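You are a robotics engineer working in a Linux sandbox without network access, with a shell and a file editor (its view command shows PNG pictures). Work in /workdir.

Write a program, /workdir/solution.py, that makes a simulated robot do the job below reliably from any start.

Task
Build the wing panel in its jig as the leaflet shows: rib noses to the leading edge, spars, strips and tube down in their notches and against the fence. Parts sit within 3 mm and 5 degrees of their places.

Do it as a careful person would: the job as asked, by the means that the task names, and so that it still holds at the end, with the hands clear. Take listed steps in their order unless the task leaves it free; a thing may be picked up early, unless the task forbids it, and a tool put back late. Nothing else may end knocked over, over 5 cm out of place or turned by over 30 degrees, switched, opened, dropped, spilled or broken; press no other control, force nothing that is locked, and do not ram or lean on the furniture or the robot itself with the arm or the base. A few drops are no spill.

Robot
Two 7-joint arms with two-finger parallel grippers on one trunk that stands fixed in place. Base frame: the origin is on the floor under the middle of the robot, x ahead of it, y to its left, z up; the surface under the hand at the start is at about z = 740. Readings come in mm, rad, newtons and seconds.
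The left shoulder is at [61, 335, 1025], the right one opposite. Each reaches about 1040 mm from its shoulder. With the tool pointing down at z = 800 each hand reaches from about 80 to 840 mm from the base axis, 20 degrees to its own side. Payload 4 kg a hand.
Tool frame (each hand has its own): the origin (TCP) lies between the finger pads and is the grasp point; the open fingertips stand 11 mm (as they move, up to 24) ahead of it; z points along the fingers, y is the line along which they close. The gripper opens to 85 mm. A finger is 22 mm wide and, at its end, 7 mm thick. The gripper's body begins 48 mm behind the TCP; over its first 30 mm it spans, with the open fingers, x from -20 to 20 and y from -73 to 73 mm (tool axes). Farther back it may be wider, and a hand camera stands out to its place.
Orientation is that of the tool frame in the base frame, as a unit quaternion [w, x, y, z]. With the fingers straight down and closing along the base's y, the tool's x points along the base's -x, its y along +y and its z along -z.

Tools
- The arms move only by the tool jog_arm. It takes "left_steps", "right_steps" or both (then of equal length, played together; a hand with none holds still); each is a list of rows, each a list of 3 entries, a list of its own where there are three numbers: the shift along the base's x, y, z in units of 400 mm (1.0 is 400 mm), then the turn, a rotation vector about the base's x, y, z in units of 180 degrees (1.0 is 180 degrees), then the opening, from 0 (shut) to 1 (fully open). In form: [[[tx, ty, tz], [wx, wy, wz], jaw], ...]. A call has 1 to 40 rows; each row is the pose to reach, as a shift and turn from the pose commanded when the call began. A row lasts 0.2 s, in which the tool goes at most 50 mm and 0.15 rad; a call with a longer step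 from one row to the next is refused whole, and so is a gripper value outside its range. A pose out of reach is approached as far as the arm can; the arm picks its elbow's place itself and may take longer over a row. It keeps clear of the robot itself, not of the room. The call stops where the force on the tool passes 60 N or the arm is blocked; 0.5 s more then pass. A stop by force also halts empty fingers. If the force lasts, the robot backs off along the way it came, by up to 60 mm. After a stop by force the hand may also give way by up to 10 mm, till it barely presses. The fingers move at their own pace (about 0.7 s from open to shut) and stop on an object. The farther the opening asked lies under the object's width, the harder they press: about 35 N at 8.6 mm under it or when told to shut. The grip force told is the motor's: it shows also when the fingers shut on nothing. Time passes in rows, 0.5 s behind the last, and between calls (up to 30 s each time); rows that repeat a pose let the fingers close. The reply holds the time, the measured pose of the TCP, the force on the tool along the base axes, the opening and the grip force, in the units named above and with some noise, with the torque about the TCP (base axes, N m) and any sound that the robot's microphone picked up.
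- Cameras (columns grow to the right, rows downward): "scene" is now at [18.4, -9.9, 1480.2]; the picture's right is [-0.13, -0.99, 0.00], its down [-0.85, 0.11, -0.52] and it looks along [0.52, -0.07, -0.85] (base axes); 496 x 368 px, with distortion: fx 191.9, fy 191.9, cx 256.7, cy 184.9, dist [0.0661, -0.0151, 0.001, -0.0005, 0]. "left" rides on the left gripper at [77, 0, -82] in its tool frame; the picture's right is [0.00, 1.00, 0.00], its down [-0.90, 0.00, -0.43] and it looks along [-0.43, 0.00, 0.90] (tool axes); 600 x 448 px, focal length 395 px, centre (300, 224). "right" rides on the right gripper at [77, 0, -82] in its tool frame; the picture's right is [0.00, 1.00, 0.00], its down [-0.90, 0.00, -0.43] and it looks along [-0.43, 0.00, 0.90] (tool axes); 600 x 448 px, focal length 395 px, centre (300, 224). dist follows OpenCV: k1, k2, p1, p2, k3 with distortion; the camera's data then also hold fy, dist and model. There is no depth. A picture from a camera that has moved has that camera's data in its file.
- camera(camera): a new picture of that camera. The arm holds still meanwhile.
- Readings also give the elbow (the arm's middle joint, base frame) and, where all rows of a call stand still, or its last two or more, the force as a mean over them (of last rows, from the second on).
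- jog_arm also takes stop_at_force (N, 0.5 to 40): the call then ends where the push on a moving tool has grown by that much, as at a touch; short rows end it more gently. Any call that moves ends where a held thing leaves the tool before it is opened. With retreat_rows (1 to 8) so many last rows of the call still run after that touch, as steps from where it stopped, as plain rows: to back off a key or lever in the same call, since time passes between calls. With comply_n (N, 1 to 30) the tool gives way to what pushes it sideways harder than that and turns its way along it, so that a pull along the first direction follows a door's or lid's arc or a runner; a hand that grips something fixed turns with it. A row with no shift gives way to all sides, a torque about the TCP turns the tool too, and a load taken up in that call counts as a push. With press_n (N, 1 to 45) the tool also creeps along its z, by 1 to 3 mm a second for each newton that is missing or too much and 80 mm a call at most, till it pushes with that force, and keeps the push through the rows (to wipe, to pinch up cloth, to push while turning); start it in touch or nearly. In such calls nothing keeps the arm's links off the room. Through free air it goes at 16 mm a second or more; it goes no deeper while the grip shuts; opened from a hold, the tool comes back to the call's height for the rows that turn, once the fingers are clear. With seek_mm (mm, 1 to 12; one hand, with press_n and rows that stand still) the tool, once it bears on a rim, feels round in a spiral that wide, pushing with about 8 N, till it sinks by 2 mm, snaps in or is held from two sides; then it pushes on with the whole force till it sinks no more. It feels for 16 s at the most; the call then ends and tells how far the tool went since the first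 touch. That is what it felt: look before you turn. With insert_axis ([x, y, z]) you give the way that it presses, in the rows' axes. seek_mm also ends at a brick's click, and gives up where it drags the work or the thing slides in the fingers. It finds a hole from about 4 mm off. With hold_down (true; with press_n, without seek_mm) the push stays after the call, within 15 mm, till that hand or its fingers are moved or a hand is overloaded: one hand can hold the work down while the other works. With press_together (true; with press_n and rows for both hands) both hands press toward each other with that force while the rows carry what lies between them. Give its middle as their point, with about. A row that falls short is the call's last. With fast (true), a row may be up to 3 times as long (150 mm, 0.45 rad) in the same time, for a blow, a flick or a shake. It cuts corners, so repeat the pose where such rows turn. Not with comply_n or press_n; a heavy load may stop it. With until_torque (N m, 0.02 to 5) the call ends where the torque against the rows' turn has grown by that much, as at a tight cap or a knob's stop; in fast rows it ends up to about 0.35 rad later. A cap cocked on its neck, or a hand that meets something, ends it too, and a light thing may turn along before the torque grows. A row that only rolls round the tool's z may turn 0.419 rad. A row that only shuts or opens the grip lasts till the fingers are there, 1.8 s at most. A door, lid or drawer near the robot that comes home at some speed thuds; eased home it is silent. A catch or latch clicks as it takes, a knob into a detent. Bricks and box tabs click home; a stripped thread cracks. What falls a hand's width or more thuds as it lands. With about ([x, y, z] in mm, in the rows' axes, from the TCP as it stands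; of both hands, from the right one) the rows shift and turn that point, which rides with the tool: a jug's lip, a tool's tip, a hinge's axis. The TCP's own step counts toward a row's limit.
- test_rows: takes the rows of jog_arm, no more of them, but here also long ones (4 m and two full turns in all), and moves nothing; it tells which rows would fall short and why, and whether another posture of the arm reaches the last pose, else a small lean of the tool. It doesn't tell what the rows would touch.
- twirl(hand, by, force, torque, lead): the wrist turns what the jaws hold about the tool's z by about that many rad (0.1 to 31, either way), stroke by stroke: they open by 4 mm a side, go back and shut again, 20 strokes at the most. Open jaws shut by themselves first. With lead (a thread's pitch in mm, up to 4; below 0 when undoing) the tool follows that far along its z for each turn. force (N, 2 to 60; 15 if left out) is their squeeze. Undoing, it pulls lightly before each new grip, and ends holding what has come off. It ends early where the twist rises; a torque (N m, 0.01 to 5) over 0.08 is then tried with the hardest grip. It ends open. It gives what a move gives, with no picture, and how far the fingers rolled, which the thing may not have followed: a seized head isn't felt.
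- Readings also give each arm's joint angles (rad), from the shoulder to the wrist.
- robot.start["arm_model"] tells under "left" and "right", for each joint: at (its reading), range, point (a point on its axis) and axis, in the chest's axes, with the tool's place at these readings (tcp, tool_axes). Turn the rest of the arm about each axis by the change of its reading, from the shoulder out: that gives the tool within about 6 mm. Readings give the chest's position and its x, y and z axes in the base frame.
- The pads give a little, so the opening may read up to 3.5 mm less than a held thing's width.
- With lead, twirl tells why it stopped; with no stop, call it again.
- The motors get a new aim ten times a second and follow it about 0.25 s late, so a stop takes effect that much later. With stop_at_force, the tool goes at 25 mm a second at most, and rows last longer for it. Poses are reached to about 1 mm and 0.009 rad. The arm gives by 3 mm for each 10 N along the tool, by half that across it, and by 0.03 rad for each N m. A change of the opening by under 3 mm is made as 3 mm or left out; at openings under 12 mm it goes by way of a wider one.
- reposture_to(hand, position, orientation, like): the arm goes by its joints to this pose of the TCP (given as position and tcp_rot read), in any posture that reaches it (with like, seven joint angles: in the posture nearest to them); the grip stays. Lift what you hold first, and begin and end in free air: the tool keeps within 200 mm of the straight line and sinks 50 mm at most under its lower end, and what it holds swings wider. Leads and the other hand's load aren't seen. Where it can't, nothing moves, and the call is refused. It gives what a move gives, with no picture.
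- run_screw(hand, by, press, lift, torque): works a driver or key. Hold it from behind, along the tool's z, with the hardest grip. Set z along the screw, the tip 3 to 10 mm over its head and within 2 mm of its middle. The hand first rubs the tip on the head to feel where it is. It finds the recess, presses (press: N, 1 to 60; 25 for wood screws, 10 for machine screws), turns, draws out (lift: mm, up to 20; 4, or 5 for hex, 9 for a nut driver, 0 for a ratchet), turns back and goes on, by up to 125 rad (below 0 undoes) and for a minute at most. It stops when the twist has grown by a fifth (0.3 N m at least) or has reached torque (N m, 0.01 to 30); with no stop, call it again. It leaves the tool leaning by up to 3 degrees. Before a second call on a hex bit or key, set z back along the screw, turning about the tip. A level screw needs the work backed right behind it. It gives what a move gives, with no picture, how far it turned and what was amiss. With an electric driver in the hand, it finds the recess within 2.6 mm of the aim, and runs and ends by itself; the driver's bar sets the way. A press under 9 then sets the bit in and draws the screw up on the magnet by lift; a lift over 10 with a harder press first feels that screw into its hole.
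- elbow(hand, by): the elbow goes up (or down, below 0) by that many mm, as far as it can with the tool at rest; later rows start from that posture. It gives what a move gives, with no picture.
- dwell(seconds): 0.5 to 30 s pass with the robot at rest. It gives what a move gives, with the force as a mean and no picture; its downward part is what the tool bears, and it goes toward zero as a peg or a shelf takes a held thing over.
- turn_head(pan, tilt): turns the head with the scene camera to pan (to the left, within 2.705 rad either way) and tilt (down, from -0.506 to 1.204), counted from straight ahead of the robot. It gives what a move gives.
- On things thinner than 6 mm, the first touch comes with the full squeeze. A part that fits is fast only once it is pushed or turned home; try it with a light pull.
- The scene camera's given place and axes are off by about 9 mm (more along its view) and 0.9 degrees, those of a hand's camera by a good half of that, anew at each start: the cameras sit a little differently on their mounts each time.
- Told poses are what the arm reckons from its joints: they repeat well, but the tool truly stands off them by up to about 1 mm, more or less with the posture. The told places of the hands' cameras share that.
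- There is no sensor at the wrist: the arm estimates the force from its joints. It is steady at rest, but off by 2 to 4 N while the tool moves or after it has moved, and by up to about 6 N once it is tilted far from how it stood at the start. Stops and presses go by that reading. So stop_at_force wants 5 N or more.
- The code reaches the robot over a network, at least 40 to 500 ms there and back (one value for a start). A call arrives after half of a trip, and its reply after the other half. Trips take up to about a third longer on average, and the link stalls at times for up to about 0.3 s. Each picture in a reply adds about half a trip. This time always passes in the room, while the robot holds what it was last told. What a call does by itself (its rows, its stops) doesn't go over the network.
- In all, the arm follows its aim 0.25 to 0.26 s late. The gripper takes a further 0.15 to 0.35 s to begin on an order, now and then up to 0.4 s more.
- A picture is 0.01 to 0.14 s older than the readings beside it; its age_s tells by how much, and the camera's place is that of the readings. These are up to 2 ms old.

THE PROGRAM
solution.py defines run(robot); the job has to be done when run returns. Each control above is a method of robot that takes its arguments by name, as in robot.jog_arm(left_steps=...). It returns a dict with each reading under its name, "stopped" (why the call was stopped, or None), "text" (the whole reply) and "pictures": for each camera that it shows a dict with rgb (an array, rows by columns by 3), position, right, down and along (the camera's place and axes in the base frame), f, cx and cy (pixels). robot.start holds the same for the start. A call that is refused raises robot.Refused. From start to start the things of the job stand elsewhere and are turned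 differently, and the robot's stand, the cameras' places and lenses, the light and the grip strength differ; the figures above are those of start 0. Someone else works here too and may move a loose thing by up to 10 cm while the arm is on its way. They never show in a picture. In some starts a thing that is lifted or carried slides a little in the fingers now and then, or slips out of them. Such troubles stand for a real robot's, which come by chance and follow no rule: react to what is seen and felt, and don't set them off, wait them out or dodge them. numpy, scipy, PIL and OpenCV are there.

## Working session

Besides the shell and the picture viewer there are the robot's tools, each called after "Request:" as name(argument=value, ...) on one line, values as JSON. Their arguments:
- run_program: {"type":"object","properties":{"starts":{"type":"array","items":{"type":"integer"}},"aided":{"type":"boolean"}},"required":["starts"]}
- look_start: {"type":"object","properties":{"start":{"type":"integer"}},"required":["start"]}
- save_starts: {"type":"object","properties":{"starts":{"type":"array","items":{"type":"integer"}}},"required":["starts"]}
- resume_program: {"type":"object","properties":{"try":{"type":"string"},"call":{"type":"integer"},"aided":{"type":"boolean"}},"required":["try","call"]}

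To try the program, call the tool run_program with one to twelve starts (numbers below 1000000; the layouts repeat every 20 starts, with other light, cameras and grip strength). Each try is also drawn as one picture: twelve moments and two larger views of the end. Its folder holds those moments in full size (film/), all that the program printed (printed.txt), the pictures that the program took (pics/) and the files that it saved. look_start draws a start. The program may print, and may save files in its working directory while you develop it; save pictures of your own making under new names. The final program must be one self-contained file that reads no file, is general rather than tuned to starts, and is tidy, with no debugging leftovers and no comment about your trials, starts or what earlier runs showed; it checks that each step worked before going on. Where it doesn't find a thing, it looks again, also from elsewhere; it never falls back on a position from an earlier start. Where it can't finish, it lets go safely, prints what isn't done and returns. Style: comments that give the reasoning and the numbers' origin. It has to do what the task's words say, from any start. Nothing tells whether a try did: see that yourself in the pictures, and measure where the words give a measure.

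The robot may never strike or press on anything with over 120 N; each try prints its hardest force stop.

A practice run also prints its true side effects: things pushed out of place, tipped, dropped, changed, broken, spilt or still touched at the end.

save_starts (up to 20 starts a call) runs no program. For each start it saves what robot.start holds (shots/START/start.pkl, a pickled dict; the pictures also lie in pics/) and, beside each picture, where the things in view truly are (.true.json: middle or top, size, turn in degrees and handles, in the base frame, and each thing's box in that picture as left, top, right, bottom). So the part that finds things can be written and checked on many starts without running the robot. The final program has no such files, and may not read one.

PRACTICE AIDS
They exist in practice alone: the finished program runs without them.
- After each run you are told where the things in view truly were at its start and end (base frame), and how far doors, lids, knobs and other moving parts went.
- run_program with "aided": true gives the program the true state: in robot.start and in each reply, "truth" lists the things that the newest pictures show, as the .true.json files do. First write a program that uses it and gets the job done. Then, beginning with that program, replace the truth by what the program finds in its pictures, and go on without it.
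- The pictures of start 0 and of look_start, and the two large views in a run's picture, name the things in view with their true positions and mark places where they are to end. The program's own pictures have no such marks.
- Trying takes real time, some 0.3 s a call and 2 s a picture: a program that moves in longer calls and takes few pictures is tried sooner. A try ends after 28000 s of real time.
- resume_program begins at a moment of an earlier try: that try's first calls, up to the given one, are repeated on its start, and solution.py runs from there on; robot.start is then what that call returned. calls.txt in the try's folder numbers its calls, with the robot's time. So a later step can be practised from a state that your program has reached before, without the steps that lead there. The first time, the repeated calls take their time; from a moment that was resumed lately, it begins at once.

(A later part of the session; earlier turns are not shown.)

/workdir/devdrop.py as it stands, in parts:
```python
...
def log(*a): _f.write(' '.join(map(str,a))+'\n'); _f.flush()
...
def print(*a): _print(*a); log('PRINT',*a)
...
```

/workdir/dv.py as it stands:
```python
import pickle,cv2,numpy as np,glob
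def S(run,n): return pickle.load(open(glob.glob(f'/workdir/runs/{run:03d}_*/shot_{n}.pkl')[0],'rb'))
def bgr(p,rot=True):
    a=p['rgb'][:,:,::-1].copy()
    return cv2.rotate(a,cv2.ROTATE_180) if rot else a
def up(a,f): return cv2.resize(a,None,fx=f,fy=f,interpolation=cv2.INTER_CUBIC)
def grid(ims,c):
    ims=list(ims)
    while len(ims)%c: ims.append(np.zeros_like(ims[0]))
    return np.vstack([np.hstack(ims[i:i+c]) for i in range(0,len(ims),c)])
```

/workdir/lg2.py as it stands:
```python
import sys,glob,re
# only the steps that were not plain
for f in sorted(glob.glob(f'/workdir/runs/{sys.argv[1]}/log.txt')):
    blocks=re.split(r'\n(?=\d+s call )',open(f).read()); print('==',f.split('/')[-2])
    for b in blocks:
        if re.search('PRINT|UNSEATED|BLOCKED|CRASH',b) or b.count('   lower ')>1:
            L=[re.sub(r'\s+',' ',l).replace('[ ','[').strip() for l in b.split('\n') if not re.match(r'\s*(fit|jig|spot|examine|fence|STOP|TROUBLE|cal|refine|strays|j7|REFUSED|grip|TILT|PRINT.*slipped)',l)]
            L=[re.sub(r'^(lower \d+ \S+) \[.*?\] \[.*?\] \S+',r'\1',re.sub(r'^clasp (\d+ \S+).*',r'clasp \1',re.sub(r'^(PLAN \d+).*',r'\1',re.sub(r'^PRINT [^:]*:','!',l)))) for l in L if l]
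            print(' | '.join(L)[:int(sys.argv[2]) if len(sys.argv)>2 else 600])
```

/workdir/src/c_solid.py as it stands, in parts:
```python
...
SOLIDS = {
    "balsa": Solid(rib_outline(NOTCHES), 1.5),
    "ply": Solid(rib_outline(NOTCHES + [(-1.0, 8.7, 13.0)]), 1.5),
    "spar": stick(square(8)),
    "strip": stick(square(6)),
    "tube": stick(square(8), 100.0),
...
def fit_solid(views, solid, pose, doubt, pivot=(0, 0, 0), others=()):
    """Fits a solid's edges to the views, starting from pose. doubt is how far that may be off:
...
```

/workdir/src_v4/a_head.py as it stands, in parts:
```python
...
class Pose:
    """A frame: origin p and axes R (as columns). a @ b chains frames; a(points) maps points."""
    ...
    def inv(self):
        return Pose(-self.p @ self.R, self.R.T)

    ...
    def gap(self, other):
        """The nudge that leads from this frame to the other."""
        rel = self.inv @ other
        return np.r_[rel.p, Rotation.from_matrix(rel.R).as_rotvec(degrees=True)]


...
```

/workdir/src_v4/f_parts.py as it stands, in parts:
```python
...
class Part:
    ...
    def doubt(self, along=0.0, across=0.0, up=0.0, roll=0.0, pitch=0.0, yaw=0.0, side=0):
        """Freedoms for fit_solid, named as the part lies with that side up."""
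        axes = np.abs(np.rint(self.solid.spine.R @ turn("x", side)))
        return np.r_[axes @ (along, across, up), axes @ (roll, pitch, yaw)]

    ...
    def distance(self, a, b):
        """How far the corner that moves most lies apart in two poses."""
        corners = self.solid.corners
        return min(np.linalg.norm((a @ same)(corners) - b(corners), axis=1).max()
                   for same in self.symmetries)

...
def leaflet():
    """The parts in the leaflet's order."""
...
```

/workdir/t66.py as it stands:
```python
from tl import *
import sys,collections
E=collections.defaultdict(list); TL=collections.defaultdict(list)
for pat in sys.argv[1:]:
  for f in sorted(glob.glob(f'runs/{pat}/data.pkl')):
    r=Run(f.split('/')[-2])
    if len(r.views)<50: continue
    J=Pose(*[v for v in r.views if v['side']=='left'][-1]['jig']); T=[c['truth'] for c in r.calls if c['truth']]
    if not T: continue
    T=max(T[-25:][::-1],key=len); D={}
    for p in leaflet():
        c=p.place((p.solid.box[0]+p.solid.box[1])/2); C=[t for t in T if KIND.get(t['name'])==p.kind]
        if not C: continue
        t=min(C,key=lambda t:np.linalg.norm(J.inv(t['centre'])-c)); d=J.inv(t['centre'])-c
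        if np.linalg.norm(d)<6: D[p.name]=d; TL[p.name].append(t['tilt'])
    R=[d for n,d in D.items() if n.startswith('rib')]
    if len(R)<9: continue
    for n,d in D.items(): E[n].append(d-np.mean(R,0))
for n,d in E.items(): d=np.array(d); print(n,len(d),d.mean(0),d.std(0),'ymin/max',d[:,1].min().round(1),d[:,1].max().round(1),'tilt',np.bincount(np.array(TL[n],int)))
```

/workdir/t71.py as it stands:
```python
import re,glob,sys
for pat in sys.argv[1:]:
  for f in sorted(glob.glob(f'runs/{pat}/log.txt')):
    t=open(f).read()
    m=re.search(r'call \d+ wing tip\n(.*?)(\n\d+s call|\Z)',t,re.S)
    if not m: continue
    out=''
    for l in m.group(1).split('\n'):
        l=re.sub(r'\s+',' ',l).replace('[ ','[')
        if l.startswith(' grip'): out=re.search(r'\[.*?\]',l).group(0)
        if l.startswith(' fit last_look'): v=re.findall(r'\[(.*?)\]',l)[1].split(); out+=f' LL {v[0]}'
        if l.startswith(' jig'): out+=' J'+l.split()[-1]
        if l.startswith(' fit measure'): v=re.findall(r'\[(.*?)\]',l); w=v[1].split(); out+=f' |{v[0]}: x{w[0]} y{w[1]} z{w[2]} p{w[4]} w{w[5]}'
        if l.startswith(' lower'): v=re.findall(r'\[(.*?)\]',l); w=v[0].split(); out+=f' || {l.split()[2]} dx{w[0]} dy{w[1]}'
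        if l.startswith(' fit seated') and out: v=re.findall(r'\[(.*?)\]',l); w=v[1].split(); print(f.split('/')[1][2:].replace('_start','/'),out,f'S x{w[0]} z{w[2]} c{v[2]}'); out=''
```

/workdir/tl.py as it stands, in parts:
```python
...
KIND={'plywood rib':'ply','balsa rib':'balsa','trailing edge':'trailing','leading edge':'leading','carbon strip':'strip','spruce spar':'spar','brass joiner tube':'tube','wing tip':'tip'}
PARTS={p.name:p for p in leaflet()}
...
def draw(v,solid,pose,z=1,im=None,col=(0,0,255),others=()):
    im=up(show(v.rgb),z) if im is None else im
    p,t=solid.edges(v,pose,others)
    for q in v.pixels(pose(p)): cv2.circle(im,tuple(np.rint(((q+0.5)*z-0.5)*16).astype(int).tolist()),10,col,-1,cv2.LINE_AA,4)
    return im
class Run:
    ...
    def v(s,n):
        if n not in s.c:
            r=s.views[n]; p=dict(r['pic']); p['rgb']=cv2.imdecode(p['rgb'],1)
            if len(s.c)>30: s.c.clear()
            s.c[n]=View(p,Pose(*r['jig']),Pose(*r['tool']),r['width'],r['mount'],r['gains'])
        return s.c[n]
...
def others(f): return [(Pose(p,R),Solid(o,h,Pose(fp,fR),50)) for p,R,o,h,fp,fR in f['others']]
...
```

```bash
cd /workdir; python ev.py '028*' 0; python t66.py '028*' | tail -8; python t71.py '028*'; python lg2.py '028*' 500;  awk '/s call/{p=($0~/leading/)} p' runs/028_start134/log.txt | grep -v "fit\|jig" | cut -c1-150 | head -150
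```

```text
028_start133 end 1439.1 worst 1.0 OK
028_start134 end 4283.3 worst 1.7 OK
028_start141 end 1408.0 worst 1.1 OK
028_start143 end 1309.8 worst 1.1 OK
028_start144 end 1364.8 worst 1.4 OK
028_start145 end 1369.8 worst 1.0 OK
028_start146 end 1318.3 worst 1.1 OK
028_start147 end 1519.2 worst 1.2 OK
   slides 570:top spar/feel_fence[-1  0  2]t1w8.1
028_start148 end 1267.2 worst 1.0 OK
028_start149 end 1675.5 worst 1.1 OK
028_start156 end 1727.6 worst 1.2 OK
028_start160 end 1374.9 worst 1.0 OK
rib 8 12 [ 0.05 -0.02  0.  ] [0.25 0.04 0.  ] ymin/max -0.1 0.0 tilt [12]
rib 9 12 [-0.05  0.06  0.  ] [0.36 0.25 0.  ] ymin/max -0.1 0.9 tilt [12]
leading edge 12 [ 0.42 -0.63  0.75] [0.17 0.29 0.  ] ymin/max -1.5 -0.3 tilt [12]
trailing edge 12 [-0.17 -0.49  0.25] [0.27 0.12 0.  ] ymin/max -0.7 -0.3 tilt [12]
joiner tube 12 [ 0.04 -0.52  0.75] [0.38 0.04 0.  ] ymin/max -0.6 -0.5 tilt [12]
top spar 12 [-0.08 -0.53  0.05] [0.17 0.07 0.  ] ymin/max -0.7 -0.4 tilt [12]
front strip 12 [ 0.08 -0.54  0.45] [0.35 0.1  0.  ] ymin/max -0.7 -0.3 tilt [12]
rear strip 12 [ 0.   -0.51  0.45] [0.44 0.05 0.  ] ymin/max -0.6 -0.4 tilt [12]
8/133 [-89. -0. 0.] LL 0.16 J1.0 |108: x-0.09 y-0. z1.23 p0.9 w0. |109: x-0.69 y-0.69 z0. p0. w0.73 |108, 109: x0.42 y0.17 z-0.65 p-0.53 w-0.29 || 0.4 dx-0.35 dy-0.13 S x-0.32 z0.63 c0.83 0.57
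8/134 [108. 28. 0.] LL 2.46 J0.0 |366: x-1.23 y0. z-0.2 p0.23 w0. |367: x0.49 y0.36 z-0. p0. w0.31 |366, 367: x-0.28 y-0.24 z-0.04 p-0.35 w-0.04 || -0.3 dx0.56 dy0.35 S x-0.22 z0.39 c0.83 0.6 
8/141 [101. 12. -0.] LL 0.28 J0.0 |124: x0.57 y0. z0.37 p0.89 w0. |125: x-0.17 y-0.6 z0. p-0. w0.85 |124, 125: x-0.43 y0.13 z-0.75 p-0.88 w-0.18 || -0.12 dx-0.2 dy0.01 S x-0.31 z0.61 c0.78 0.5 
8/143 [-112. -0. 0.] LL 0.26 J1.0 |105: x0.57 y-0. z-0.28 p0.63 w-0. |106: x0.98 y0.4 z0. p0. w0.29 |105, 106: x-0.81 y0.18 z0.72 p0.09 w-0.3 || 0.18 dx0.78 dy0.11 S x-0.07 z0.28 c0.76 0.6 
8/144 [-87. -0. 0.] LL 0.34 J1.0 |106: x-0.82 y0. z1.75 p1.1 w0. |107: x-0.64 y-0.43 z0. p-0. w-0.11 |106, 107: x0.78 y-0.12 z-0.86 p-0.18 w0.17 || 0.62 dx0.45 dy-0.22 S x0.21 z0.43 c0.81 0.61
8/145 [-122. -0. 0.] LL 0.21 J1.0 |107: x-0.31 y0. z1.11 p0.71 w0. |108: x-0.52 y-0.22 z0. p-0. w-0.18 |107, 108: x0.63 y-0.13 z-0.74 p-0.13 w0.15 || 0.64 dx0.32 dy0.3 S x-0.23 z0.4 c0.84 0.69
8/146 [-66. -0. 0.] LL -0.04 J1.0 |107: x0.86 y0. z0.12 p1.33 w0. |108: x0.63 y0.04 z0. p-0. w1.03 |107, 108: x-1.19 y-0.04 z-0.25 p-1.2 w-0.06 || -0.4 dx-0.03 dy-0.31 S x0.09 z-0.1 c0.74 0.55
8/147 [124. -0. 0.] LL -0.02 J1.0 |110: x0.17 y0. z0.07 p0.8 w-0. |111: x0.29 y0.28 z0. p-0. w0.29 |110, 111: x-0.65 y-0.37 z-0.53 p-0.8 w0.22 || -0.53 dx-0.22 dy-0.19 S x-0.26 z0.37 c0.84 0.56
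8/148 [-75. -0. 0.] LL -0.21 J1.0 |104: x-0.02 y0. z1.91 p0.47 w0. |105: x1.5 y0.08 z0. p0. w-0.26 |104, 105: x-0.91 y-0.77 z-1.18 p-0.68 w0.66 || -0.01 dx-0.32 dy-0.23 S x-0.59 z0.42 c0.76 0.57
8/149 [-122. -0. 0.] LL 0.24 J1.0 |133: x-1.03 y0. z1.06 p0.4 w0. |134: x-0.55 y-0.3 z0. p0. w-0.58 |133, 134: x0.56 y-0.09 z-0.67 p0.14 w0.33 || 2.15 dx0.64 dy0.01 S x0.01 z0.13 c0.86 0.61
8/156 [114. -0. 0.] LL 0.03 J1.0 |153: x0.55 y0. z0.33 p0.36 w0. |154: x-0.16 y0.27 z0. p0. w0.27 |153, 154: x-0.18 y-0.28 z-0.16 p-0.54 w0.15 || -0.4 dx-0.08 dy-0.09 S x-0.32 z0.82 c0.74 0.51
8/160 [-70. -0. 0.] LL 0.25 J1.0 |107: x-0.23 y0. z1.71 p0.57 w0. |108: x1.87 y-0.23 z-0. p-0. w-0.22 |107, 108: x-1.28 y-0.65 z-1.74 p-0.73 w0.56 || -0.29 dx-0.2 dy-0.28 S x-0.3 z0.64 c0.83 0.54
== 028_start133
== 028_start134
744s call 366 leading edge | clasp 379 11.8 | lower 401 0.48 T[0.1 -0.2 -0. ] y0 t2 | UNSEATED leading edge | inspect 0.58 [82, -2, 31, 180, 6, 180] T[1.1 3. 7.7] y-180 t0 | inspect 0.59 [97, -3, 16, -180, -1, 180] T[14.2 4.3 -6.4] y-180 t0 | inspect 0.57 [87, -19, 1, 0, -74, -180] T[12.9 -19.8 -15.6] y0 t0 | inspect 0.5 [76, 0, 18, -157, 83, -157] T[1.4 1.5 -0.1] y157 t0 | inspect 0.59 [85, 0, 13, 0, -12, 0] T[-2.3 1.3 -3.5] y0 t0 | inspect 0.53 [95, 1, 11, -22, 70, 159] T[-8.5 1. 3.2] y22 t0 |
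3469s call 1171 check | UNSEATED rib 5
== 028_start141
== 028_start143
== 028_start144
== 028_start145
1029s call 493 wing tip | ! it no longer lies where it was | FIND 510 [-191, -136, -12, -122, 0, 0] | clasp 516 26.9 | lower 527 0.64
== 028_start146
916s call 489 joiner tube | ! it no longer lies where it was | FIND 507 [-176, 98, -12, 28, 0, 0] T[0.3 -1.9 -0.3] y-180 t0 | clasp 513 8.1 | lower 528 -0.74 T[-0.2 -1.7 0.1] y-180 t0
== 028_start147
1288s call 628 rear strip | clasp 641 5.9 | lower 658 -2.3 T[0.7 -0.5 2.2] y0 t1 | UNSEATED rear strip | inspect 1.41 [-39, 1, 22, 180, -3, 0] T[-1.7 0.6 0.7] y-180 t0 | FIND 687 [-39, 1, 22, 180, -3, 0] T[-1.7 0.6 0.7] y-180 t0 | clasp 695 5.9 | lower 712 -2.53 T[1.3 -0.3 2.2] y-0 t0 | end 1519.2
== 028_start148
== 028_start149
486s call 241 rib 6 | clasp 253 2.7 | inspect 1.14 [-73, -302, 3, -13, 0, 0] T[-0.5 0.2 -0.3] y-0 t0 | FIND 280 [-73, -302, 3, -13, 0, 0] T[-0.5 0.2 -0.3] y-0 t0 | clasp 286 2.7 | lower 296 -0.04 T[0. -0.5 -1.1] y0 t0
728s call 362 rib 9 | clasp 374 2.7 | inspect 0.4 [-23, -375, -2, -103, 0, 40] T[99.5 -43.1 46. ] y90 t0 | inspect 0.46 [-162, -318, -2, -103, 0, -37] T[125. 50.4 46.5] y90 t0 | inspect 0.61 [-166, -335, -2, -103, 0, -29] T[106.7 57.7 39. ] y90 t0 | FIND 430 [-115, -457, 3, -13, 0, 0] T[-0.2 0.5 -0.4] y-0 t0 | clasp 436 2.7 | lower 446 0.51 T[0.2 0.3 -0.4] y0 t0
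1143s call 559 joiner tube | ! it no longer lies where it was | FIND 577 [-207, 30, -12, 47, 0, 0] T[-0.1 1.6 0.2] y180 t0 | clasp 583 8.0 | lower 598 0.86 T[-0.2 0.9 -0.3] y-180 t0
1392s call 682 front strip | clasp 698 6.0 | inspect 1.18 [-79, 219, -13, -101, 3, 0] T[-1.2 -0.7 0.8] y-180 t0 | FIND 725 [-79, 219, -13, -101, 3, 0] T[-1.2 -0.7 0.8] y-180 t0 | clasp 731 6.0 | lower 749 -4.03 T[-0.4 0.4 4.2] y-0 t2
== 028_start156
383s call 178 rib 4 | clasp 190 3.2 | inspect 1.25 [-14, -411, 4, -1, 0, 0] T[0.5 0.4 -0.8] y-0 t0 | FIND 216 [-14, -411, 4, -1, 0, 0] T[0.5 0.4 -0.8] y-0 t0 | clasp 222 3.2 | lower 232 0.31 T[-0.2 -0. -1.4] y-0 t0
571s call 268 rib 6 | clasp 280 3.2 | inspect 0.67 [-89, -359, -1, 89, 0, 31] T[-4.6 -56.6 40.1] y-90 t0 | inspect 0.68 [-90, -376, -1, -91, 0, -30] T[-13. 56.7 40.1] y90 t0 | inspect 0.45 [-15, -281, -2, -1, 0, 53] T[3.7 -21.6 45.8] y0 t0 | FIND 337 [-13, -365, 3, -1, 0, 0] T[-0.3 0.5 -0.2] y-0 t0 | clasp 343 2.8 | lower 353 0.02 T[0.2 -0.1 -1.2] y-0 t0
1102s call 525 check | UNSEATED rib 3
1258s call 610 joiner tube | clasp 623 8.0 | inspect 1.05 [-126, 192, -13, 0, 4, 0] T[1.8 -1.4 0.8] y-0 t0 | FIND 650 [-126, 192, -13, 0, 4, 0] T[1.8 -1.4 0.8] y-0 t0 | clasp 656 8.0 | lower 676 -0.13 T[0.5 -2. 0.5] y-180 t1
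== 028_start160
1040s call 507 wing tip | ! it no longer lies where it was | FIND 524 [-197, -89, -12, 110, 0, 0] | clasp 530 26.8 | lower 542 -0.29
744s call 366 leading edge
   spot 75 leading [(0.45, -52, 374, 96), (0.36, -50, 412, 96), (0.18, -50, 426, 97), (0.16, 120, 390, 93), (0.11, 138, 404, 102), (0.11, 120, 448, 10
   examine 76 1.21 [0.77, 1.21, 0.6, 0.87] [ 0.54 -3.44  0.    0.    0.    0.22] T[ 1.6 -1.  -0.1] y-0 t0
   grip left side 0 [-174.   -0.    0.] [ 0. 20.  9.]
    clasp 379 11.8 [-0.  -0.4  0.2] [1.0, 0.1, -0.2]
    STOP 385 feel_fence the force on the tool changed by as much
    STOP 386 feel_fence the force on the tool changed by as much
   fence -1.35
    STOP 401 lower the force on the tool changed by as much
   lower 401 0.48 [ 0.76  0.39  0.48  0.01 -0.16 -0.09] [-0.4, -1.9, -0.2] 11.8 T[ 0.1 -0.2 -0. ] y0 t2
   UNSEATED leading edge
   REFUSED 409 survey reposture_to it found no way there; nothing moved
   REFUSED 410 survey reposture_to it found no way there; nothing moved
   strays 81 10 [(0.56, [91, 5, 13, 0, -37, 1], 'T[-3.5 -3.4  0.3] y0 t0'), (0.56, [88, -6, -6, 179, -70, 1], 'T[23.4 -8.  -3.6] y-178 t0')]
   refine 84 0.63 [81, 0, 16, -180, -9, -1] T[-1.3 -1.2 -7. ] y180 t0
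   inspect 0.58 [82, -2, 31, 180, 6, 180] T[1.1 3.  7.7] y-180 t0
   refine 88 0.46 [86, -5, -2, 180, -63, 0] T[17.6 -5.7 -1.8] y-180 t0
   inspect 0.59 [97, -3, 16, -180, -1, 180] T[14.2  4.3 -6.4] y-180 t0
   refine 92 0.46 [88, -20, -4, -7, -89, -173] T[ 20.4 -20.9 -12.8] y7 t0
   inspect 0.57 [87, -19, 1, 0, -74, -180] T[ 12.9 -19.8 -15.6] y0 t0
   spot 96 leading [(0.31, -50, 420, 98), (0.11, 120, 448, 106), (0.09, -56, 406, 95), (0.08, 118, 422, 86), (0.06, 126, 436, 90), (0.05, 176, 478, 11
   examine 97 0.51 [0.29, 0.42, 0.33, 0.51] [  1.46   7.11   0.     0.     0.   178.25] T[431.6  94.1   9.9] y84 t0
   spot 98 leading [(0.42, -52, 418, 96), (0.11, 108, 448, 105), (0.11, 124, 424, 86), (0.07, 122, 438, 96), (0.06, 182, 482, 115), (0.05, 182, 406, 7
   examine 99 0.52 [0.33, 0.43, 0.4, 0.52] [   2.92   -3.26    0.     -0.     -0.   -179.77] T[431.4  86.1   9.9] y84 t0
   spot 100 leading [(0.29, -50, 408, 96), (0.28, -28, 424, 96), (0.09, 122, 426, 87), (0.08, -190, 422, 82), (0.07, 144, 450, 107), (0.06, -58, 434, 
   examine 101 0.36 [0.27, 0.32, 0.27, 0.36] [  -1.24    2.27    0.     -0.     -0.   -179.72] T[417.2  90.3   9.9] y84 t0
   examine 102 0.71 [0.3, 0.34, 0.3, 0.71] [  -0.51   29.22    0.     -0.     -0.   -179.78] T[431.5  94.1   9.9] y84 t0
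   spot 103 leading [(0.37, -52, 416, 96), (0.12, 56, 442, 106), (0.1, 80, 478, 90), (0.08, 44, 412, 86), (0.05, 134, 492, 122), (0.05, -94, 436, 84)]
   examine 104 0.36 [0.26, 0.36, 0.3, 0.29] [-10.81   8.57   0.     0.     0.     0.34] T[-416.   -97.3    9.9] y-96 t0
   spot 105 leading [(0.26, -48, 420, 99), (0.19, 134, 262, 0), (0.18, 182, 456, 176), (0.18, 138, 458, 177), (0.15, 148, 286, 9), (0.13, 152, 470, 17
   examine 106 0.51 [0.42, 0.39, 0.41, 0.51] [  1.48   0.62   0.     0.     0.   177.23] T[431.5  85.8   9.9] y84 t0
   strays 107 6 [(0.47, [92, 4, 0, -180, 22, 5], 'T[ 2.7  4.8 10.9] y-180 t0'), (0.47, [82, -3, 23, 180, 20, 4], 'T[  2.3  -4.7 -13.2] y-180 t0')]
   refine 110 0.34 [85, 2, 9, 178, -5, 5] T[ 3.5  2.2 -0.3] y-178 t0
   inspect 0.5 [76, 0, 18, -157, 83, -157] T[ 1.4  1.5 -0.1] y157 t0
   refine 114 0.62 [82, 1, 15, 180, -3, 0] T[-0.3 -0.3 -6.2] y-180 t0
   inspect 0.59 [85, 0, 13, 0, -12, 0] T[-2.3  1.3 -3.5] y0 t0
   refine 118 0.41 [87, 0, 5, 178, -1, 6] T[4.9 0.2 4.1] y-178 t0
   inspect 0.53 [95, 1, 11, -22, 70, 159] T[-8.5  1.   3.2] y22 t0
   FIND 536 [-57, 420, 0, -84, 0, 0] T[432.1  93.1   9.1] y84 t0
   grip left side 0 [ 6. -0.  0.] [ 0. 20.  9.]
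   TROUBLE 540 pick it no longer lies where it was
PRINT leading edge: it no longer lies where it was
   spot 123 leading [(0.28, -48, 412, 96), (0.15, -50, 426, 97), (0.11, 120, 448, 106), (0.07, 124, 420, 85), (0.07, 126, 436, 90), (0.05, 176, 478, 1
   examine 124 0.46 [0.34, 0.43, 0.3, 0.46] [ -3.42  10.74   0.     0.     0.   179.63] T[417.7 101.1   9.9] y84 t0
   spot 125 leading [(0.43, -52, 418, 96), (0.12, 122, 424, 86), (0.12, 118, 448, 105), (0.06, 172, 476, 113), (0.06, 132, 438, 96), (0.06, 180, 406, 
   examine 126 0.51 [0.41, 0.46, 0.44, 0.51] [   3.13   -2.97    0.     -0.     -0.   -179.72] T[431.7  86.    9.9] y84 t0
   spot 127 leading [(0.34, -48, 410, 96), (0.24, -40, 424, 96), (0.12, 82, 476, 90), (0.1, 124, 422, 86), (0.1, 132, 446, 106), (0.06, -108, 430, 83)
   examine 128 0.42 [0.3, 0.42, 0.23, 0.25] [-4.97 11.74  0.    0.    0.    0.51] T[-415.7  -95.9    9.9] y-96 t0
   examine 129 0.48 [0.3, 0.41, 0.32, 0.48] [  12.51    7.9     0.     -0.     -0.   -179.75] T[445.8  84.5   9.9] y84 t0
   spot 130 leading [(0.36, -52, 414, 96), (0.13, 50, 438, 105), (0.12, -52, 428, 101), (0.1, -92, 434, 84), (0.07, 116, 470, 114), (0.06, 78, 412, 84
   examine 131 0.37 [0.3, 0.36, 0.18, 0.37] [ -5.89   6.94   0.     0.     0.   179.76] T[417.9 100.1   9.9] y84 t0
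   spot 132 leading [(0.24, -48, 420, 99), (0.19, 134, 160, 0), (0.18, 138, 458, 177), (0.17, 182, 462, 176), (0.16, 148, 286, 9), (0.13, -184, 412, 8
   examine 133 0.54 [0.36, 0.43, 0.35, 0.54] [  1.83   9.31   0.     0.     0.   177.24] T[431.5  94.4   9.9] y84 t0
   REFUSED 575 survey reposture_to it found no way there; nothing moved
   REFUSED 576 survey reposture_to it found no way there; nothing moved
   strays 134 12 [(0.57, [90, 5, 14, -1, -36, 3], 'T[-3.4 -3.  -0.2] y1 t0'), (0.56, [87, -3, -5, 176, -71, 3], 'T[22.1 -4.6 -3.8] y-176 t0')]
   refine 137 0.61 [81, 0, 16, -180, -9, 0] T[-1.1 -1.2 -6.9] y180 t0
   inspect 0.62 [76, -3, 25, -180, -86, 0] T[-8.9 -3.6 -1.4] y180 t0
   refine 141 0.54 [-53, 416, -7, 96, -27, 0] T[-369.4  -90.1  208.6] y-96 t0
   inspect 0.73 [-52, 406, -3, 97, 72, 1] T[-145.1  -90.3 -398. ] y-97 t0
   refine 145 0.49 [100, 5, -3, -1, -64, 1] T[ 9.3 -3.7 17. ] y1 t0
   inspect 0.64 [96, 3, 2, 180, -1, 0] T[14.1  2.2  6.7] y-180 t0
   strays 149 13 [(0.46, [82, -1, 24, 0, -20, -4], 'T[ -2.5   2.6 -14.1] y0 t0'), (0.46, [83, -21, 21, 180, 20, 4], 'T[  2.7 -21.9  -9.1] y-180 t0')]
   refine 152 0.6 [82, -1, 17, 180, -6, 0] T[-0.4 -2.2 -8.2] y-180 t0
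   inspect 0.56 [90, -2, 26, -180, -71, 180] T[-6.7  3.4  3. ] y180 t0
   refine 156 0.62 [82, -2, 15, -180, -4, 1] T[-0.2 -3.1 -6.2] y-180 t0
   inspect 0.63 [83, -1, 27, 0, -12, -180] T[-2.4 -2.1  3.5] y0 t0
   refine 160 0.45 [86, -3, -2, 180, -73, 0] T[18.  -3.9 -5.2] y-180 t0
   inspect 0.57 [95, 3, -2, -180, -4, 0] T[13.7  1.7  9.9] y-180 t0
   FIND 669 [96, 3, 2, 180, -1, 0] T[14.1  2.2  6.7] y-180 t0
   grip right side 180 [90. 16.  1.] [ 0. -0.  1.]
    STOP 675 clasp the force on the tool changed by as much
BLOCKED    clasp 676 21.5 [ -8.5   0.3 -30.6] [0.1, -0.1, -1.8]
   grip right side 180 [90.  6.  1.] [-0. 50.  3.]
    STOP 683 clasp the force on the tool changed by as much
BLOCKED    clasp 684 21.5 [ -3.    0.3 -31.7] [-0.1, -2.1, -1.4]
   grip right side 180 [90. 10.  1.] [  0. -50.   2.]
    STOP 691 clasp the force on the tool changed by as much
BLOCKED    clasp 692 21.5 [ -5.5  -0.1 -31.4] [-1.9, -0.2, -1.7]
   grip left side 180 [90. -8.  1.] [ 0. 99.  3.]
    STOP 699 clasp the force on the tool changed by as much
BLOCKED    clasp 700 21.1 [  4.6  -0.1 -31.9] [0.2, -1.3, -0.8]
   grip right side 180 [ 90. -10.   1.] [ -0. -99.   2.]
    STOP 708 clasp the force on the tool changed by as much
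BLOCKED    clasp 709 21.5 [  5.7  -0.3 -31.4] [0.7, -0.7, -0.4]
   grip left side 180 [90.  8.  1.] [  0. 148.   3.]
    STOP 716 clasp the force on the tool changed by as much
BLOCKED    clasp 717 21.1 [ -5.3  -0.1 -31.3] [0.3, -1.7, -0.7]
   grip right side 180 [90.  0.  1.] [  -0. -148.    4.]
    STOP 725 clasp the force on the tool changed by as much
BLOCKED    clasp 726 21.5 [ -0.2   0.1 -32.1] [0.3, -1.0, -1.8]
   TROUBLE 726 pick the fingers meet something on the way to it
PRINT leading edge: the fingers meet something on the way to it
   spot 171 leading [(0.37, -50, 414, 95), (0.14, 74, 438, 104), (0.09, 122, 422, 86), (0.08, 82, 480, 90), (0.07, -62, 426, 98), (0.07, 120, 436, 102
   examine 172 0.43 [0.26, 0.41, 0.26, 0.43] [  -6.68   -4.19    0.     -0.     -0.   -178.69] T[418.7  83.1   9.9] y84 t0
   spot 173 leading [(0.44, -52, 418, 96), (0.13, 118, 448, 105), (0.13, 124, 424, 86), (0.07, 132, 438, 96), (0.07, 172, 476, 113), (0.06, 180, 406, 
   examine 174 0.49 [0.42, 0.48, 0.43, 0.49] [   2.95   -3.02    0.     -0.     -0.   -179.76] T[432.5  86.1   9.9] y84 t0
   spot 175 leading [(0.34, -48, 410, 96), (0.25, -40, 424, 96), (0.13, 82, 476, 90), (0.1, 130, 446, 106), (0.1, 124, 422, 86), (0.07, -190, 422, 82)
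   examine 176 0.41 [0.36, 0.41, 0.23, 0.17] [-4.51 -3.36  0.    0.    0.    0.39] T[-416.9  -81.6    9.9] y-96 t0
   examine 177 0.7 [0.28, 0.48, 0.28, 0.7] [  -1.81   17.37    0.     -0.     -0.   -179.75] T[432.5  93.8   9.9] y84 t0
   spot 178 leading [(0.34, -50, 412, 94), (0.2, -52, 426, 99), (0.07, 104, 464, 112), (0.06, 118, 454, 108), (0.06, -88, 434, 84), (0.06, 92, 410, 82
   examine 179 0.3 [0.29, 0.3, 0.31, 0.21] [ -6.55 -11.11   0.     0.     0.     1.83] T[-416.6  -76.3    9.9] y-96 t0
   spot 180 leading [(0.32, -52, 414, 94), (0.19, 134, 254, 0), (0.15, 148, 460, 171), (0.15, 182, 462, 176), (0.12, 112, 444, 105), (0.12, 148, 286, 
   examine 181 0.38 [0.31, 0.38, 0.21, 0.32] [-8.52 -7.34  0.    0.    0.    1.84] T[-417.   -81.8    9.9] y-96 t0
   REFUSED 762 survey reposture_to it found no way there; nothing moved
   REFUSED 763 survey reposture_to it found no way there; nothing moved
   strays 182 9 [(0.52, [90, 2, 2, 0, -22, 1], 'T[-0.5 -1.1  9.6] y0 t0'), (0.52, [93, -29, -6, 0, -21, 2], 'T[-0.9 30.5 16.2] y-0 t0')]
   refine 185 0.56 [80, -4, 10, 0, 10, 0] T[ 1.   3.6 -0.2] y0 t0
   inspect 0.81 [82, 1, 23, 0, 0, -180] T[ 0.6  1.  -0.1] y0 t0
   refine 189 0.41 [85, -18, 0, -180, -70, 0] T[ 16.5 -18.   -4.1] y180 t0
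   inspect 0.66 [88, -22, -7, 4, 89, 4] T[-23.1  22.1 -11.8] y-4 t0
   refine 193 0.56 [82, 1, 18, -180, -8, -1] T[-1.   1.5 -8.3] y180 t0
   inspect 0.58 [77, -3, 22, -180, -75, 0] T[-7.1 -3.  -3.2] y180 t0
   strays 197 10 [(0.47, [85, 7, 1, -4, 68, -4], 'T[-14.5  -7.5  -3.9] y4 t0'), (0.46, [84, -19, 19, 179, 12, 5], 'T[  2.2 -18.8  -8.2] y-179 t0')]
   refine 200 0.52 [100, 4, -2, 0, -66, 0] T[ 9.2 -3.8 16.8] y0 t0
   inspect 0.51 [94, 8, -2, -180, -6, 0] T[13.8  7.6 10.2] y-180 t0
   refine 204 0.56 [82, 1, 15, -180, -4, 2] T[-0.4  1.3 -5.9] y180 t0
   inspect 0.77 [82, 1, 9, 0, 0, 0] T[ 0.4 -1.  -0. ] y-0 t0
   refine 208 0.54 [82, -7, 18, -180, -7, 2] T[-0.7 -6.9 -8.8] y180 t0
   inspect 0.68 [82, -4, 30, -180, 5, 180] T[1.2 3.8 7.4] y-180 t0
   FIND 854 [82, -4, 30, -180, 5, 180] T[1.2 3.8 7.4] y-180 t0
   grip left side 180 [90.  2. -5.] [ 0. -0.  4.]
   TROUBLE 861 clasp the fingers shut to 0.0 mm, not 12.0
   TROUBLE 861 pick the fingers shut to 0.0 mm, not 12.0
PRINT leading edge: the fingers shut to 0.0 mm, not 12.0
   REFUSED 864 survey reposture_to it found no way there; nothing moved
   REFUSED 865 survey reposture_to it found no way there; nothing moved
   strays 213 10 [(0.48, [92, 2, 11, 0, -36, 0], 'T[-3.4 -1.   3.1] y-0 t0'), (0.47, [84, 16, 22, 0, -15, 1], 'T[ -1.9 -15.7 -11.6] y-0 t0')]
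   refine 216 0.62 [81, -2, 10, 0, 9, 0] T[ 0.7  2.3 -0.5] y-0 t0
   inspect 0.94 [82, 1, 9, 0, 2, 0] T[ 0.4 -0.8  0. ] y0 t0
   refine 220 0.65 [83, 0, 16, 180, -1, 1] T[-0.5 -1.1 -6.5] y-180 t0
   inspect 1.2 [83, 0, 23, 0, 3, 180] T[ 1.  -0.3 -0.6] y-0 t0
   refine 224 0.44 [85, -7, 1, 180, -74, 0] T[15.8 -6.6 -5.7] y-180 t0
   inspect 0.72 [97, -7, 15, -180, -4, 180] T[14.8  7.1 -7. ] y-180 t0
   spot 228 leading [(0.32, -50, 420, 98), (0.11, -52, 406, 94), (0.09, 120, 448, 106), (0.07, 122, 434, 90), (0.05, 122, 420, 85), (0.04, 176, 478, 1
   examine 229 0.5 [0.34, 0.38, 0.37, 0.5] [  1.42   7.34   0.     0.     0.   178.24] T[432.5  94.3   9.9] y84 t0
   spot 230 leading [(0.44, -50, 420, 96), (0.13, 120, 448, 105), (0.13, 124, 424, 86), (0.08, 174, 476, 113), (0.07, 134, 438, 96), (0.06, 188, 406, 
   examine 231 0.49 [0.38, 0.45, 0.4, 0.49] [   1.01   -1.1     0.     -0.     -0.   -179.76] T[432.3  85.8   9.9] y84 t0
   spot 232 leading [(0.33, -46, 410, 97), (0.26, -56, 422, 96), (0.1, 124, 430, 89), (0.09, 122, 444, 106), (0.08, 122, 416, 84), (0.07, -190, 422, 8
   examine 233 0.38 [0.32, 0.37, 0.33, 0.38] [ -2.32   5.46   0.     0.     0.   179.28] T[418.6  89.2   9.9] y84 t0
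   examine 234 0.51 [0.32, 0.51, 0.32, 0.5] [ 2.62 -7.16  0.    0.    0.    0.22] T[-436.5  -85.6    9.9] y-96 t0
   spot 235 leading [(0.31, -50, 412, 94), (0.19, -52, 426, 99), (0.07, 104, 464, 112), (0.05, 124, 458, 110), (0.05, 136, 492, 122), (0.04, 114, 408,
   examine 236 0.35 [0.29, 0.35, 0.24, 0.29] [-6.52 -5.13  0.    0.    0.    1.78] T[-416.8  -82.6    9.9] y-96 t0
   spot 237 leading [(0.27, -48, 420, 99), (0.2, 134, 246, 0), (0.16, 138, 456, 177), (0.14, 182, 456, 176), (0.13, 148, 286, 9), (0.12, -182, 412, 87
   examine 238 0.5 [0.38, 0.39, 0.42, 0.5] [  1.27   0.59   0.     0.     0.   177.25] T[432.4  85.5   9.9] y84 t0
   strays 239 9 [(0.46, [83, -4, 22, 180, 20, 4], 'T[  2.1  -4.4 -11.8] y-180 t0'), (0.45, [95, 4, -9, 0, -20, 0], 'T[-3.  -3.8 20.8] y0 t0')]
   refine 242 0.57 [83, 0, 16, 180, -4, 0] T[ 0.4  0.1 -6.7] y-180 t0
   inspect 0.68 [91, 0, 22, 1, 70, -179] T[2.7 0.1 3.3] y-1 t0
   refine 246 0.61 [82, -22, 16, -180, -7, 0] T[ -0.5 -22.3  -6.4] y180 t0
   inspect 0.65 [90, -25, 19, 16, 88, -164] T[  3.3 -24.8   0.8] y-16 t0
```

```bash
cd /workdir && for f in runs/02[78]*/log.txt; do grep -B2 UNSEATED $f | grep -v "wing tip" | sed "s|^|$(basename $(dirname $f)) |" | cut -c1-150; done; cat > t77.py <<'E'
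from tl import *
import sys
ims=[]
for a in sys.argv[1:]:
    name,n=a.split(':'); r=Run(name); n=int(n)
    F=[f for f in r.fits if f['views']==[n]]; v=r.v(n); v.camera=Pose(*F[0]['cams'][0]); S=SOLIDS[F[0]['kind']]
    im=draw(v,S,Pose(*F[0]['start']),2,col=(255,0,0),others=others(F[0])); im=draw(v,S,Pose(*F[0]['pose']),2,im,others=others(F[0]))
    ims.append(im[:620])
cv2.imwrite('v/a.png',grid(ims,1))
E
```

```text
027_start134    fit seated [107] [ 0.56  0.   -2.73  0.   -1.39  0.  ] [0.21 0.35] 
027_start134    fit seated [107] [0.39 0.   0.86 0.   4.12 0.  ] [0.23 0.25] 
027_start135    fit seated [109] [ 0.   -1.71  2.35  0.26  0.    0.  ] [0.53 0.56] T[ 1.5  1.5 -2. ] y180 t0
027_start135    fit seated [109] [ 0.   -1.69  2.36  0.33  0.    0.  ] [0.54 0.55] T[ 1.5  1.5 -2.1] y180 t0
027_start135    UNSEATED joiner tube
027_start136    fit seated [106] [0.15 0.   1.3  0.   1.18 0.  ] [0.31 0.41] 
027_start136    fit seated [106] [0.23 0.   6.74 0.   0.09 0.  ] [0.41 0.31] 
027_start141    fit seated [130] [-3.68  0.    5.02  0.    0.26  0.  ] [0.39 0.42] 
027_start141    fit seated [130] [-3.7   0.    5.02  0.    0.27  0.  ] [0.39 0.42] 
027_start141 --
027_start141    fit seated [147] [ 0.   -2.72 -1.76 -0.24  0.    0.  ] [0.85 0.65] T[-1.5  2.5  0.6] y-0 t0
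027_start141    fit seated [147] [ 0.   -2.72 -1.76 -0.24  0.    0.  ] [0.85 0.65] T[-1.5  2.5  0.6] y-0 t0
027_start141    UNSEATED top spar
028_start134    fit seated [80] [ 0.   -0.32  2.32  0.05  0.    0.  ] [0.59 0.59] T[ 0.8 -0.2 -2.9] y0 t0
028_start134    fit seated [80] [ 0.   -0.32  2.33  0.05  0.    0.  ] [0.59 0.59] T[ 0.8 -0.2 -2.9] y0 t0
028_start134    UNSEATED leading edge
028_start134 --
028_start134    fit seated [306] [-0.26  0.    3.11  0.    3.07  0.  ] [0.61 0.45] T[-0.2 -1.2  0.5] y2 t5
028_start134    fit seated [306] [-0.28  0.    3.07  0.    3.14  0.  ] [0.63 0.46] T[-0.2 -1.2  0.6] y2 t5
028_start134    UNSEATED rib 5
028_start147    fit seated [130] [ 0.   -2.25 -1.46  0.43  0.    0.  ] [0.63 0.68] T[0.4 1.6 1.1] y-0 t0
028_start147    fit seated [130] [ 0.   -2.25 -1.47  0.42  0.    0.  ] [0.63 0.68] T[0.4 1.6 1.1] y-0 t0
028_start147    UNSEATED rear strip
028_start156    fit seated [114] [-1.11  0.    2.59  0.   -2.18  0.  ] [0.71 0.44] T[-0.3 -1.8  2.5] y-2 t5
028_start156    fit seated [114] [-1.07  0.    2.6   0.   -2.22  0.  ] [0.71 0.44] T[-0.3 -1.8  2.5] y-2 t5
028_start156    UNSEATED rib 3
```

```bash
cd /workdir && cat > t78.py <<'E'
from tl import *
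import sys
L=leaflet()
for pat in sys.argv[1:]:
 for fn in sorted(glob.glob(f'runs/{pat}/data.pkl')):
    name=fn.split('/')[1]
    if 'UNSEATED' not in open(f'runs/{name}/log.txt').read() and 'inspect' not in open(f'runs/{name}/log.txt').read(): continue
    r=Run(name); seen=set(); k=0
    for f in r.fits:
        if len(f['views'])==4 and f['views'][0] not in seen and f['part'] in PARTS:
            seen.add(f['views'][0]); part=PARTS[f['part']]; S=part.solid
            if np.linalg.norm(Pose(*f['start'])(S.spine.p)-part.place(S.spine.p))>30: continue
            k+=1
            if k>6 and name!='028_start134' or k>12: continue
            views=[r.v(n) for n in f['views']]
            P,c=fit_solid(views,S,part.place,part.doubt(3,2,3,4,0.5,0.3),S.spine.p,others(f))
            n=f['views'][0]; J=Pose(*r.views[n]['jig']); cc=part.place(S.spine.p)
            T=min([t for t in r.views[n]['truth'] or [] if KIND.get(t['name'])==part.kind],key=lambda t:np.linalg.norm(J.inv(t['centre'])-cc),default=None)
            print(name,part.name,n,r.views[n]['side'],part.place.gap(P),c,'d%.1f'%part.distance(P,part.place),'' if T is None else ('T',(J.inv(T['centre'])-cc).round(1),T['yaw'],T['tilt']))
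E
python t78.py '022*' '023*' '024*' '027*' '028*' 2>&1 | cut -c1-190
```

```text
022_start45 front strip 117 left [-0.41 -0.65 -0.79 -0.05  0.47  0.11] [0.57 0.59] d1.4 ('T', array([ 1.4, -0.5, -0.2]), -90.0, 0)
022_start46 joiner tube 96 left [ 0.76 -1.58 -0.15 -0.26  3.18 -0.02] [0.69 0.72] d2.1 ('T', array([ 0.5, -1. ,  0.2]), 90.0, 0)
022_start46 wing tip 109 right [-2.5  -0.28  5.33 -2.95  0.05  0.72] [0.36 0.19] d6.7 
022_start54 front strip 130 left [-0.47 -1.84 -1.47  0.04 -0.81 -0.36] [0.64 0.63] d2.9 ('T', array([-0.5, -2.3,  0.2]), -90.0, 0)
022_start54 front strip 141 left [-0.09 -1.33 -1.03  0.   -0.41 -0.33] [0.64 0.72] d2.0 ('T', array([-0.5, -1.3,  0.2]), -90.0, 0)
022_start55 rib 2 35 right [-0.42  0.21 -2.12  0.99  0.13  0.08] [0.64 0.41] d2.4 ('T', array([-0.9, -0. , -1.7]), -90.0, 0)
022_start55 rib 3 49 right [-0.66 -0.93 -1.8  -2.08  0.28 -0.12] [0.53 0.41] d2.6 ('T', array([-1. , -0. , -1.7]), -90.0, 0)
022_start55 rib 3 60 right [-0.35  0.65 -1.92  1.17  0.26  0.19] [0.68 0.42] d2.5 ('T', array([ 0. , -0. , -1.7]), -90.0, 0)
022_start55 rib 3 71 right [-0.32  0.53 -1.87  1.38  0.29 -0.04] [0.65 0.42] d2.4 ('T', array([ 0. , -0. , -1.7]), -90.0, 0)
022_start57 rib 2 35 right [ 0.4   0.51 -0.57  0.9   0.16  0.19] [0.64 0.51] d1.2 ('T', array([ 0.9,  0.3, -0.8]), -90.0, 0)
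022_start57 rib 3 48 right [-0.4   0.15 -0.53  0.28  0.17 -0.25] [0.61 0.44] d0.9 ('T', array([ 0.8,  0.3, -0.8]), -90.0, 0)
022_start57 top spar 131 left [-0.96 -1.17  0.34  0.03  2.29 -0.2 ] [0.83 0.55] d2.0 ('T', array([-0.6, -0.8, -0.2]), -90.0, 0)
022_start57 front strip 144 left [-0.52 -1.54 -0.03 -0.02 -0.15  0.16] [0.61 0.48] d1.9 ('T', array([-0.6, -0.8,  0.2]), -90.0, 0)
022_start58 rib 2 35 right [ 0.91  0.85 -1.18  1.43 -0.04  0.13] [0.72 0.44] d1.8 ('T', array([ 0.4,  0.2, -1.2]), -90.0, 0)
022_start58 rib 2 43 right [ 0.8   0.73 -1.5   1.32 -0.01  0.08] [0.7  0.45] d1.9 ('T', array([ 0.4,  0.2, -1.2]), -90.0, 0)
022_start58 rib 3 56 right [ 0.43  0.46 -1.59  1.71 -0.21 -0.02] [0.64 0.37] d2.0 ('T', array([-0.5,  0.2, -1.2]), -90.0, 0)
022_start59 joiner tube 95 left [ 0.58 -1.77 -0.31 -0.02  3.1  -0.45] [0.8  0.46] d2.3 ('T', array([ 2.6, -1.6,  0.3]), -90.0, 0)
022_start60 front strip 113 left [ 0.38 -1.29 -0.92  0.12 -1.75  0.04] [0.61 0.65] d1.9 ('T', array([ 0.5, -2.6, -0.3]), -90.0, 0)
024_start73 rib 6 203 right [-1.75  0.41 -5.11  1.53 -0.25  0.19] [0.39 0.24] d5.8 ('T', array([-2.9,  0.3,  8. ]), -90.0, 1)
027_start134 wing tip 111 right [-3.16 -0.69  3.04 -1.17 -1.75  0.12] [0.2  0.12] d6.5 
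027_start134 wing tip 119 right [-0.91 -0.63  2.64 -0.18 -1.52  0.11] [0.21 0.12] d5.1 
027_start134 wing tip 123 right [-1.8  -2.78  0.14 -5.01 -1.74  0.88] [0.21 0.13] d6.4 
027_start134 wing tip 127 right [-6.18 -3.41 -1.82 -3.5  -1.57  0.11] [0.21 0.12] d9.1 
027_start134 wing tip 139 right [-2.33  2.88  6.95 -8.16 -0.33  0.06] [0.21 0.19] d10.8 
027_start134 wing tip 143 right [-1.68 -3.69 -2.62 -2.16 -0.93 -0.3 ] [0.22 0.18] d6.0 
027_start135 joiner tube 113 left [ 0.28 -0.12 -0.26 -0.24  2.47 -0.09] [0.75 0.61] d1.0 ('T', array([ 1.3, -2.6, -1. ]), 90.0, 0)
027_start136 wing tip 110 right [ -0.27   2.11   6.78 -13.89  -0.6   -0.87] [0.35 0.21] d11.9 
027_start136 wing tip 118 right [ 1.65  4.34  1.22  0.08 -1.65 -0.19] [0.35 0.18] d5.8 
027_start136 wing tip 122 right [ 0.72  4.62  0.43  0.38 -1.08 -0.02] [0.35 0.14] d5.1 
027_start136 wing tip 126 right [ 1.35 -1.4   4.02 -5.57 -1.14 -0.98] [0.24 0.16] d6.9 
027_start136 wing tip 139 right [ 1.01  3.91  2.11 -1.61 -1.33 -0.16] [0.36 0.2 ] d5.8 
027_start138 lower spar 30 left [-0.31 -2.33 -0.53 -0.08  1.97  0.05] [0.79 0.64] d2.5 ('T', array([ 0.9, -3.5, -0.3]), -90.0, 0)
027_start141 wing tip 134 right [-0.05 -1.4   5.51 -2.87 -0.1  -0.06] [0.4  0.12] d6.6 
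027_start141 top spar 151 left [-1.19 -0.64 -1.02 -0.01  2.89  0.21] [0.81 0.59] d2.3 ('T', array([-1.9, -2.3, -0.6]), -90.0, 0)
028_start134 leading edge 84 right [ 0.1  -0.   -0.32  0.16  0.81  0.04] [0.46 0.62] d0.9 ('T', array([ 0.8, -0.5, -0.6]), -90.0, 0)
028_start134 leading edge 88 right [ 0.23  0.06 -0.33  0.16  0.36  0.01] [0.5  0.61] d0.9 ('T', array([ 0.8, -0.5, -0.6]), -90.0, 0)
028_start134 leading edge 110 right [ 0.21 -0.11 -0.79  0.13  0.76  0.02] [0.5  0.39] d1.3 ('T', array([ 0.8, -0.5, -0.6]), -90.0, 0)
028_start134 leading edge 114 right [-0.19 -0.09 -0.98  0.09  1.97  0.03] [0.49 0.59] d1.5 ('T', array([ 0.8, -0.5, -0.6]), -90.0, 0)
028_start134 leading edge 118 right [-0.04 -0.08 -0.55  0.12  1.32  0.02] [0.53 0.48] d1.1 ('T', array([ 0.8, -0.5, -0.6]), -90.0, 0)
028_start134 leading edge 137 right [-0.08 -0.16 -0.73  0.12  1.27  0.03] [0.5  0.51] d1.2 ('T', array([ 0.8, -0.5, -0.6]), -90.0, 0)
028_start134 leading edge 145 right [ 0.15 -0.02 -0.63  0.12  0.46  0.  ] [0.5  0.66] d1.1 ('T', array([ 0.8, -0.5, -0.6]), -90.0, 0)
028_start134 leading edge 152 right [-0.11 -0.07 -0.79  0.13  1.52  0.02] [0.5  0.45] d1.4 ('T', array([ 0.8, -0.5, -0.6]), -90.0, 0)
028_start134 leading edge 156 right [-0.04 -0.11 -0.73  0.12  1.2   0.02] [0.5 0.5] d1.2 ('T', array([ 0.8, -0.5, -0.6]), -90.0, 0)
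028_start134 leading edge 160 right [ 0.1   0.06 -0.57  0.17  0.83  0.01] [0.52 0.46] d1.2 ('T', array([ 0.8, -0.5, -0.6]), -90.0, 0)
028_start134 leading edge 185 right [ 0.27 -0.51 -0.7   0.12 -0.03  0.03] [0.44 0.37] d1.2 ('T', array([ 0.8, -1.5, -0.6]), -90.0, 0)
028_start134 leading edge 189 right [ 0.4  -0.86 -0.55  0.13  0.44  0.05] [0.49 0.49] d1.4 ('T', array([ 0.8, -1.5, -0.6]), -90.0, 0)
028_start147 rear strip 134 left [-0.84 -0.09 -0.83  0.01  2.53 -0.35] [0.65 0.75] d2.1 ('T', array([ 1. , -0.7, -0.2]), -90.0, 0)
028_start156 rib 3 118 right [-2.17 -0.46 -1.02  0.41 -0.3  -0.8 ] [0.51 0.28] d2.9 ('T', array([-2. , -1.8,  5.1]), -92.0, 5)
028_start156 rib 3 122 right [-1.98 -0.74  0.47  0.69 -1.11 -1.11] [0.5  0.29] d3.8 ('T', array([-2. , -1.8,  5.1]), -92.0, 5)
```

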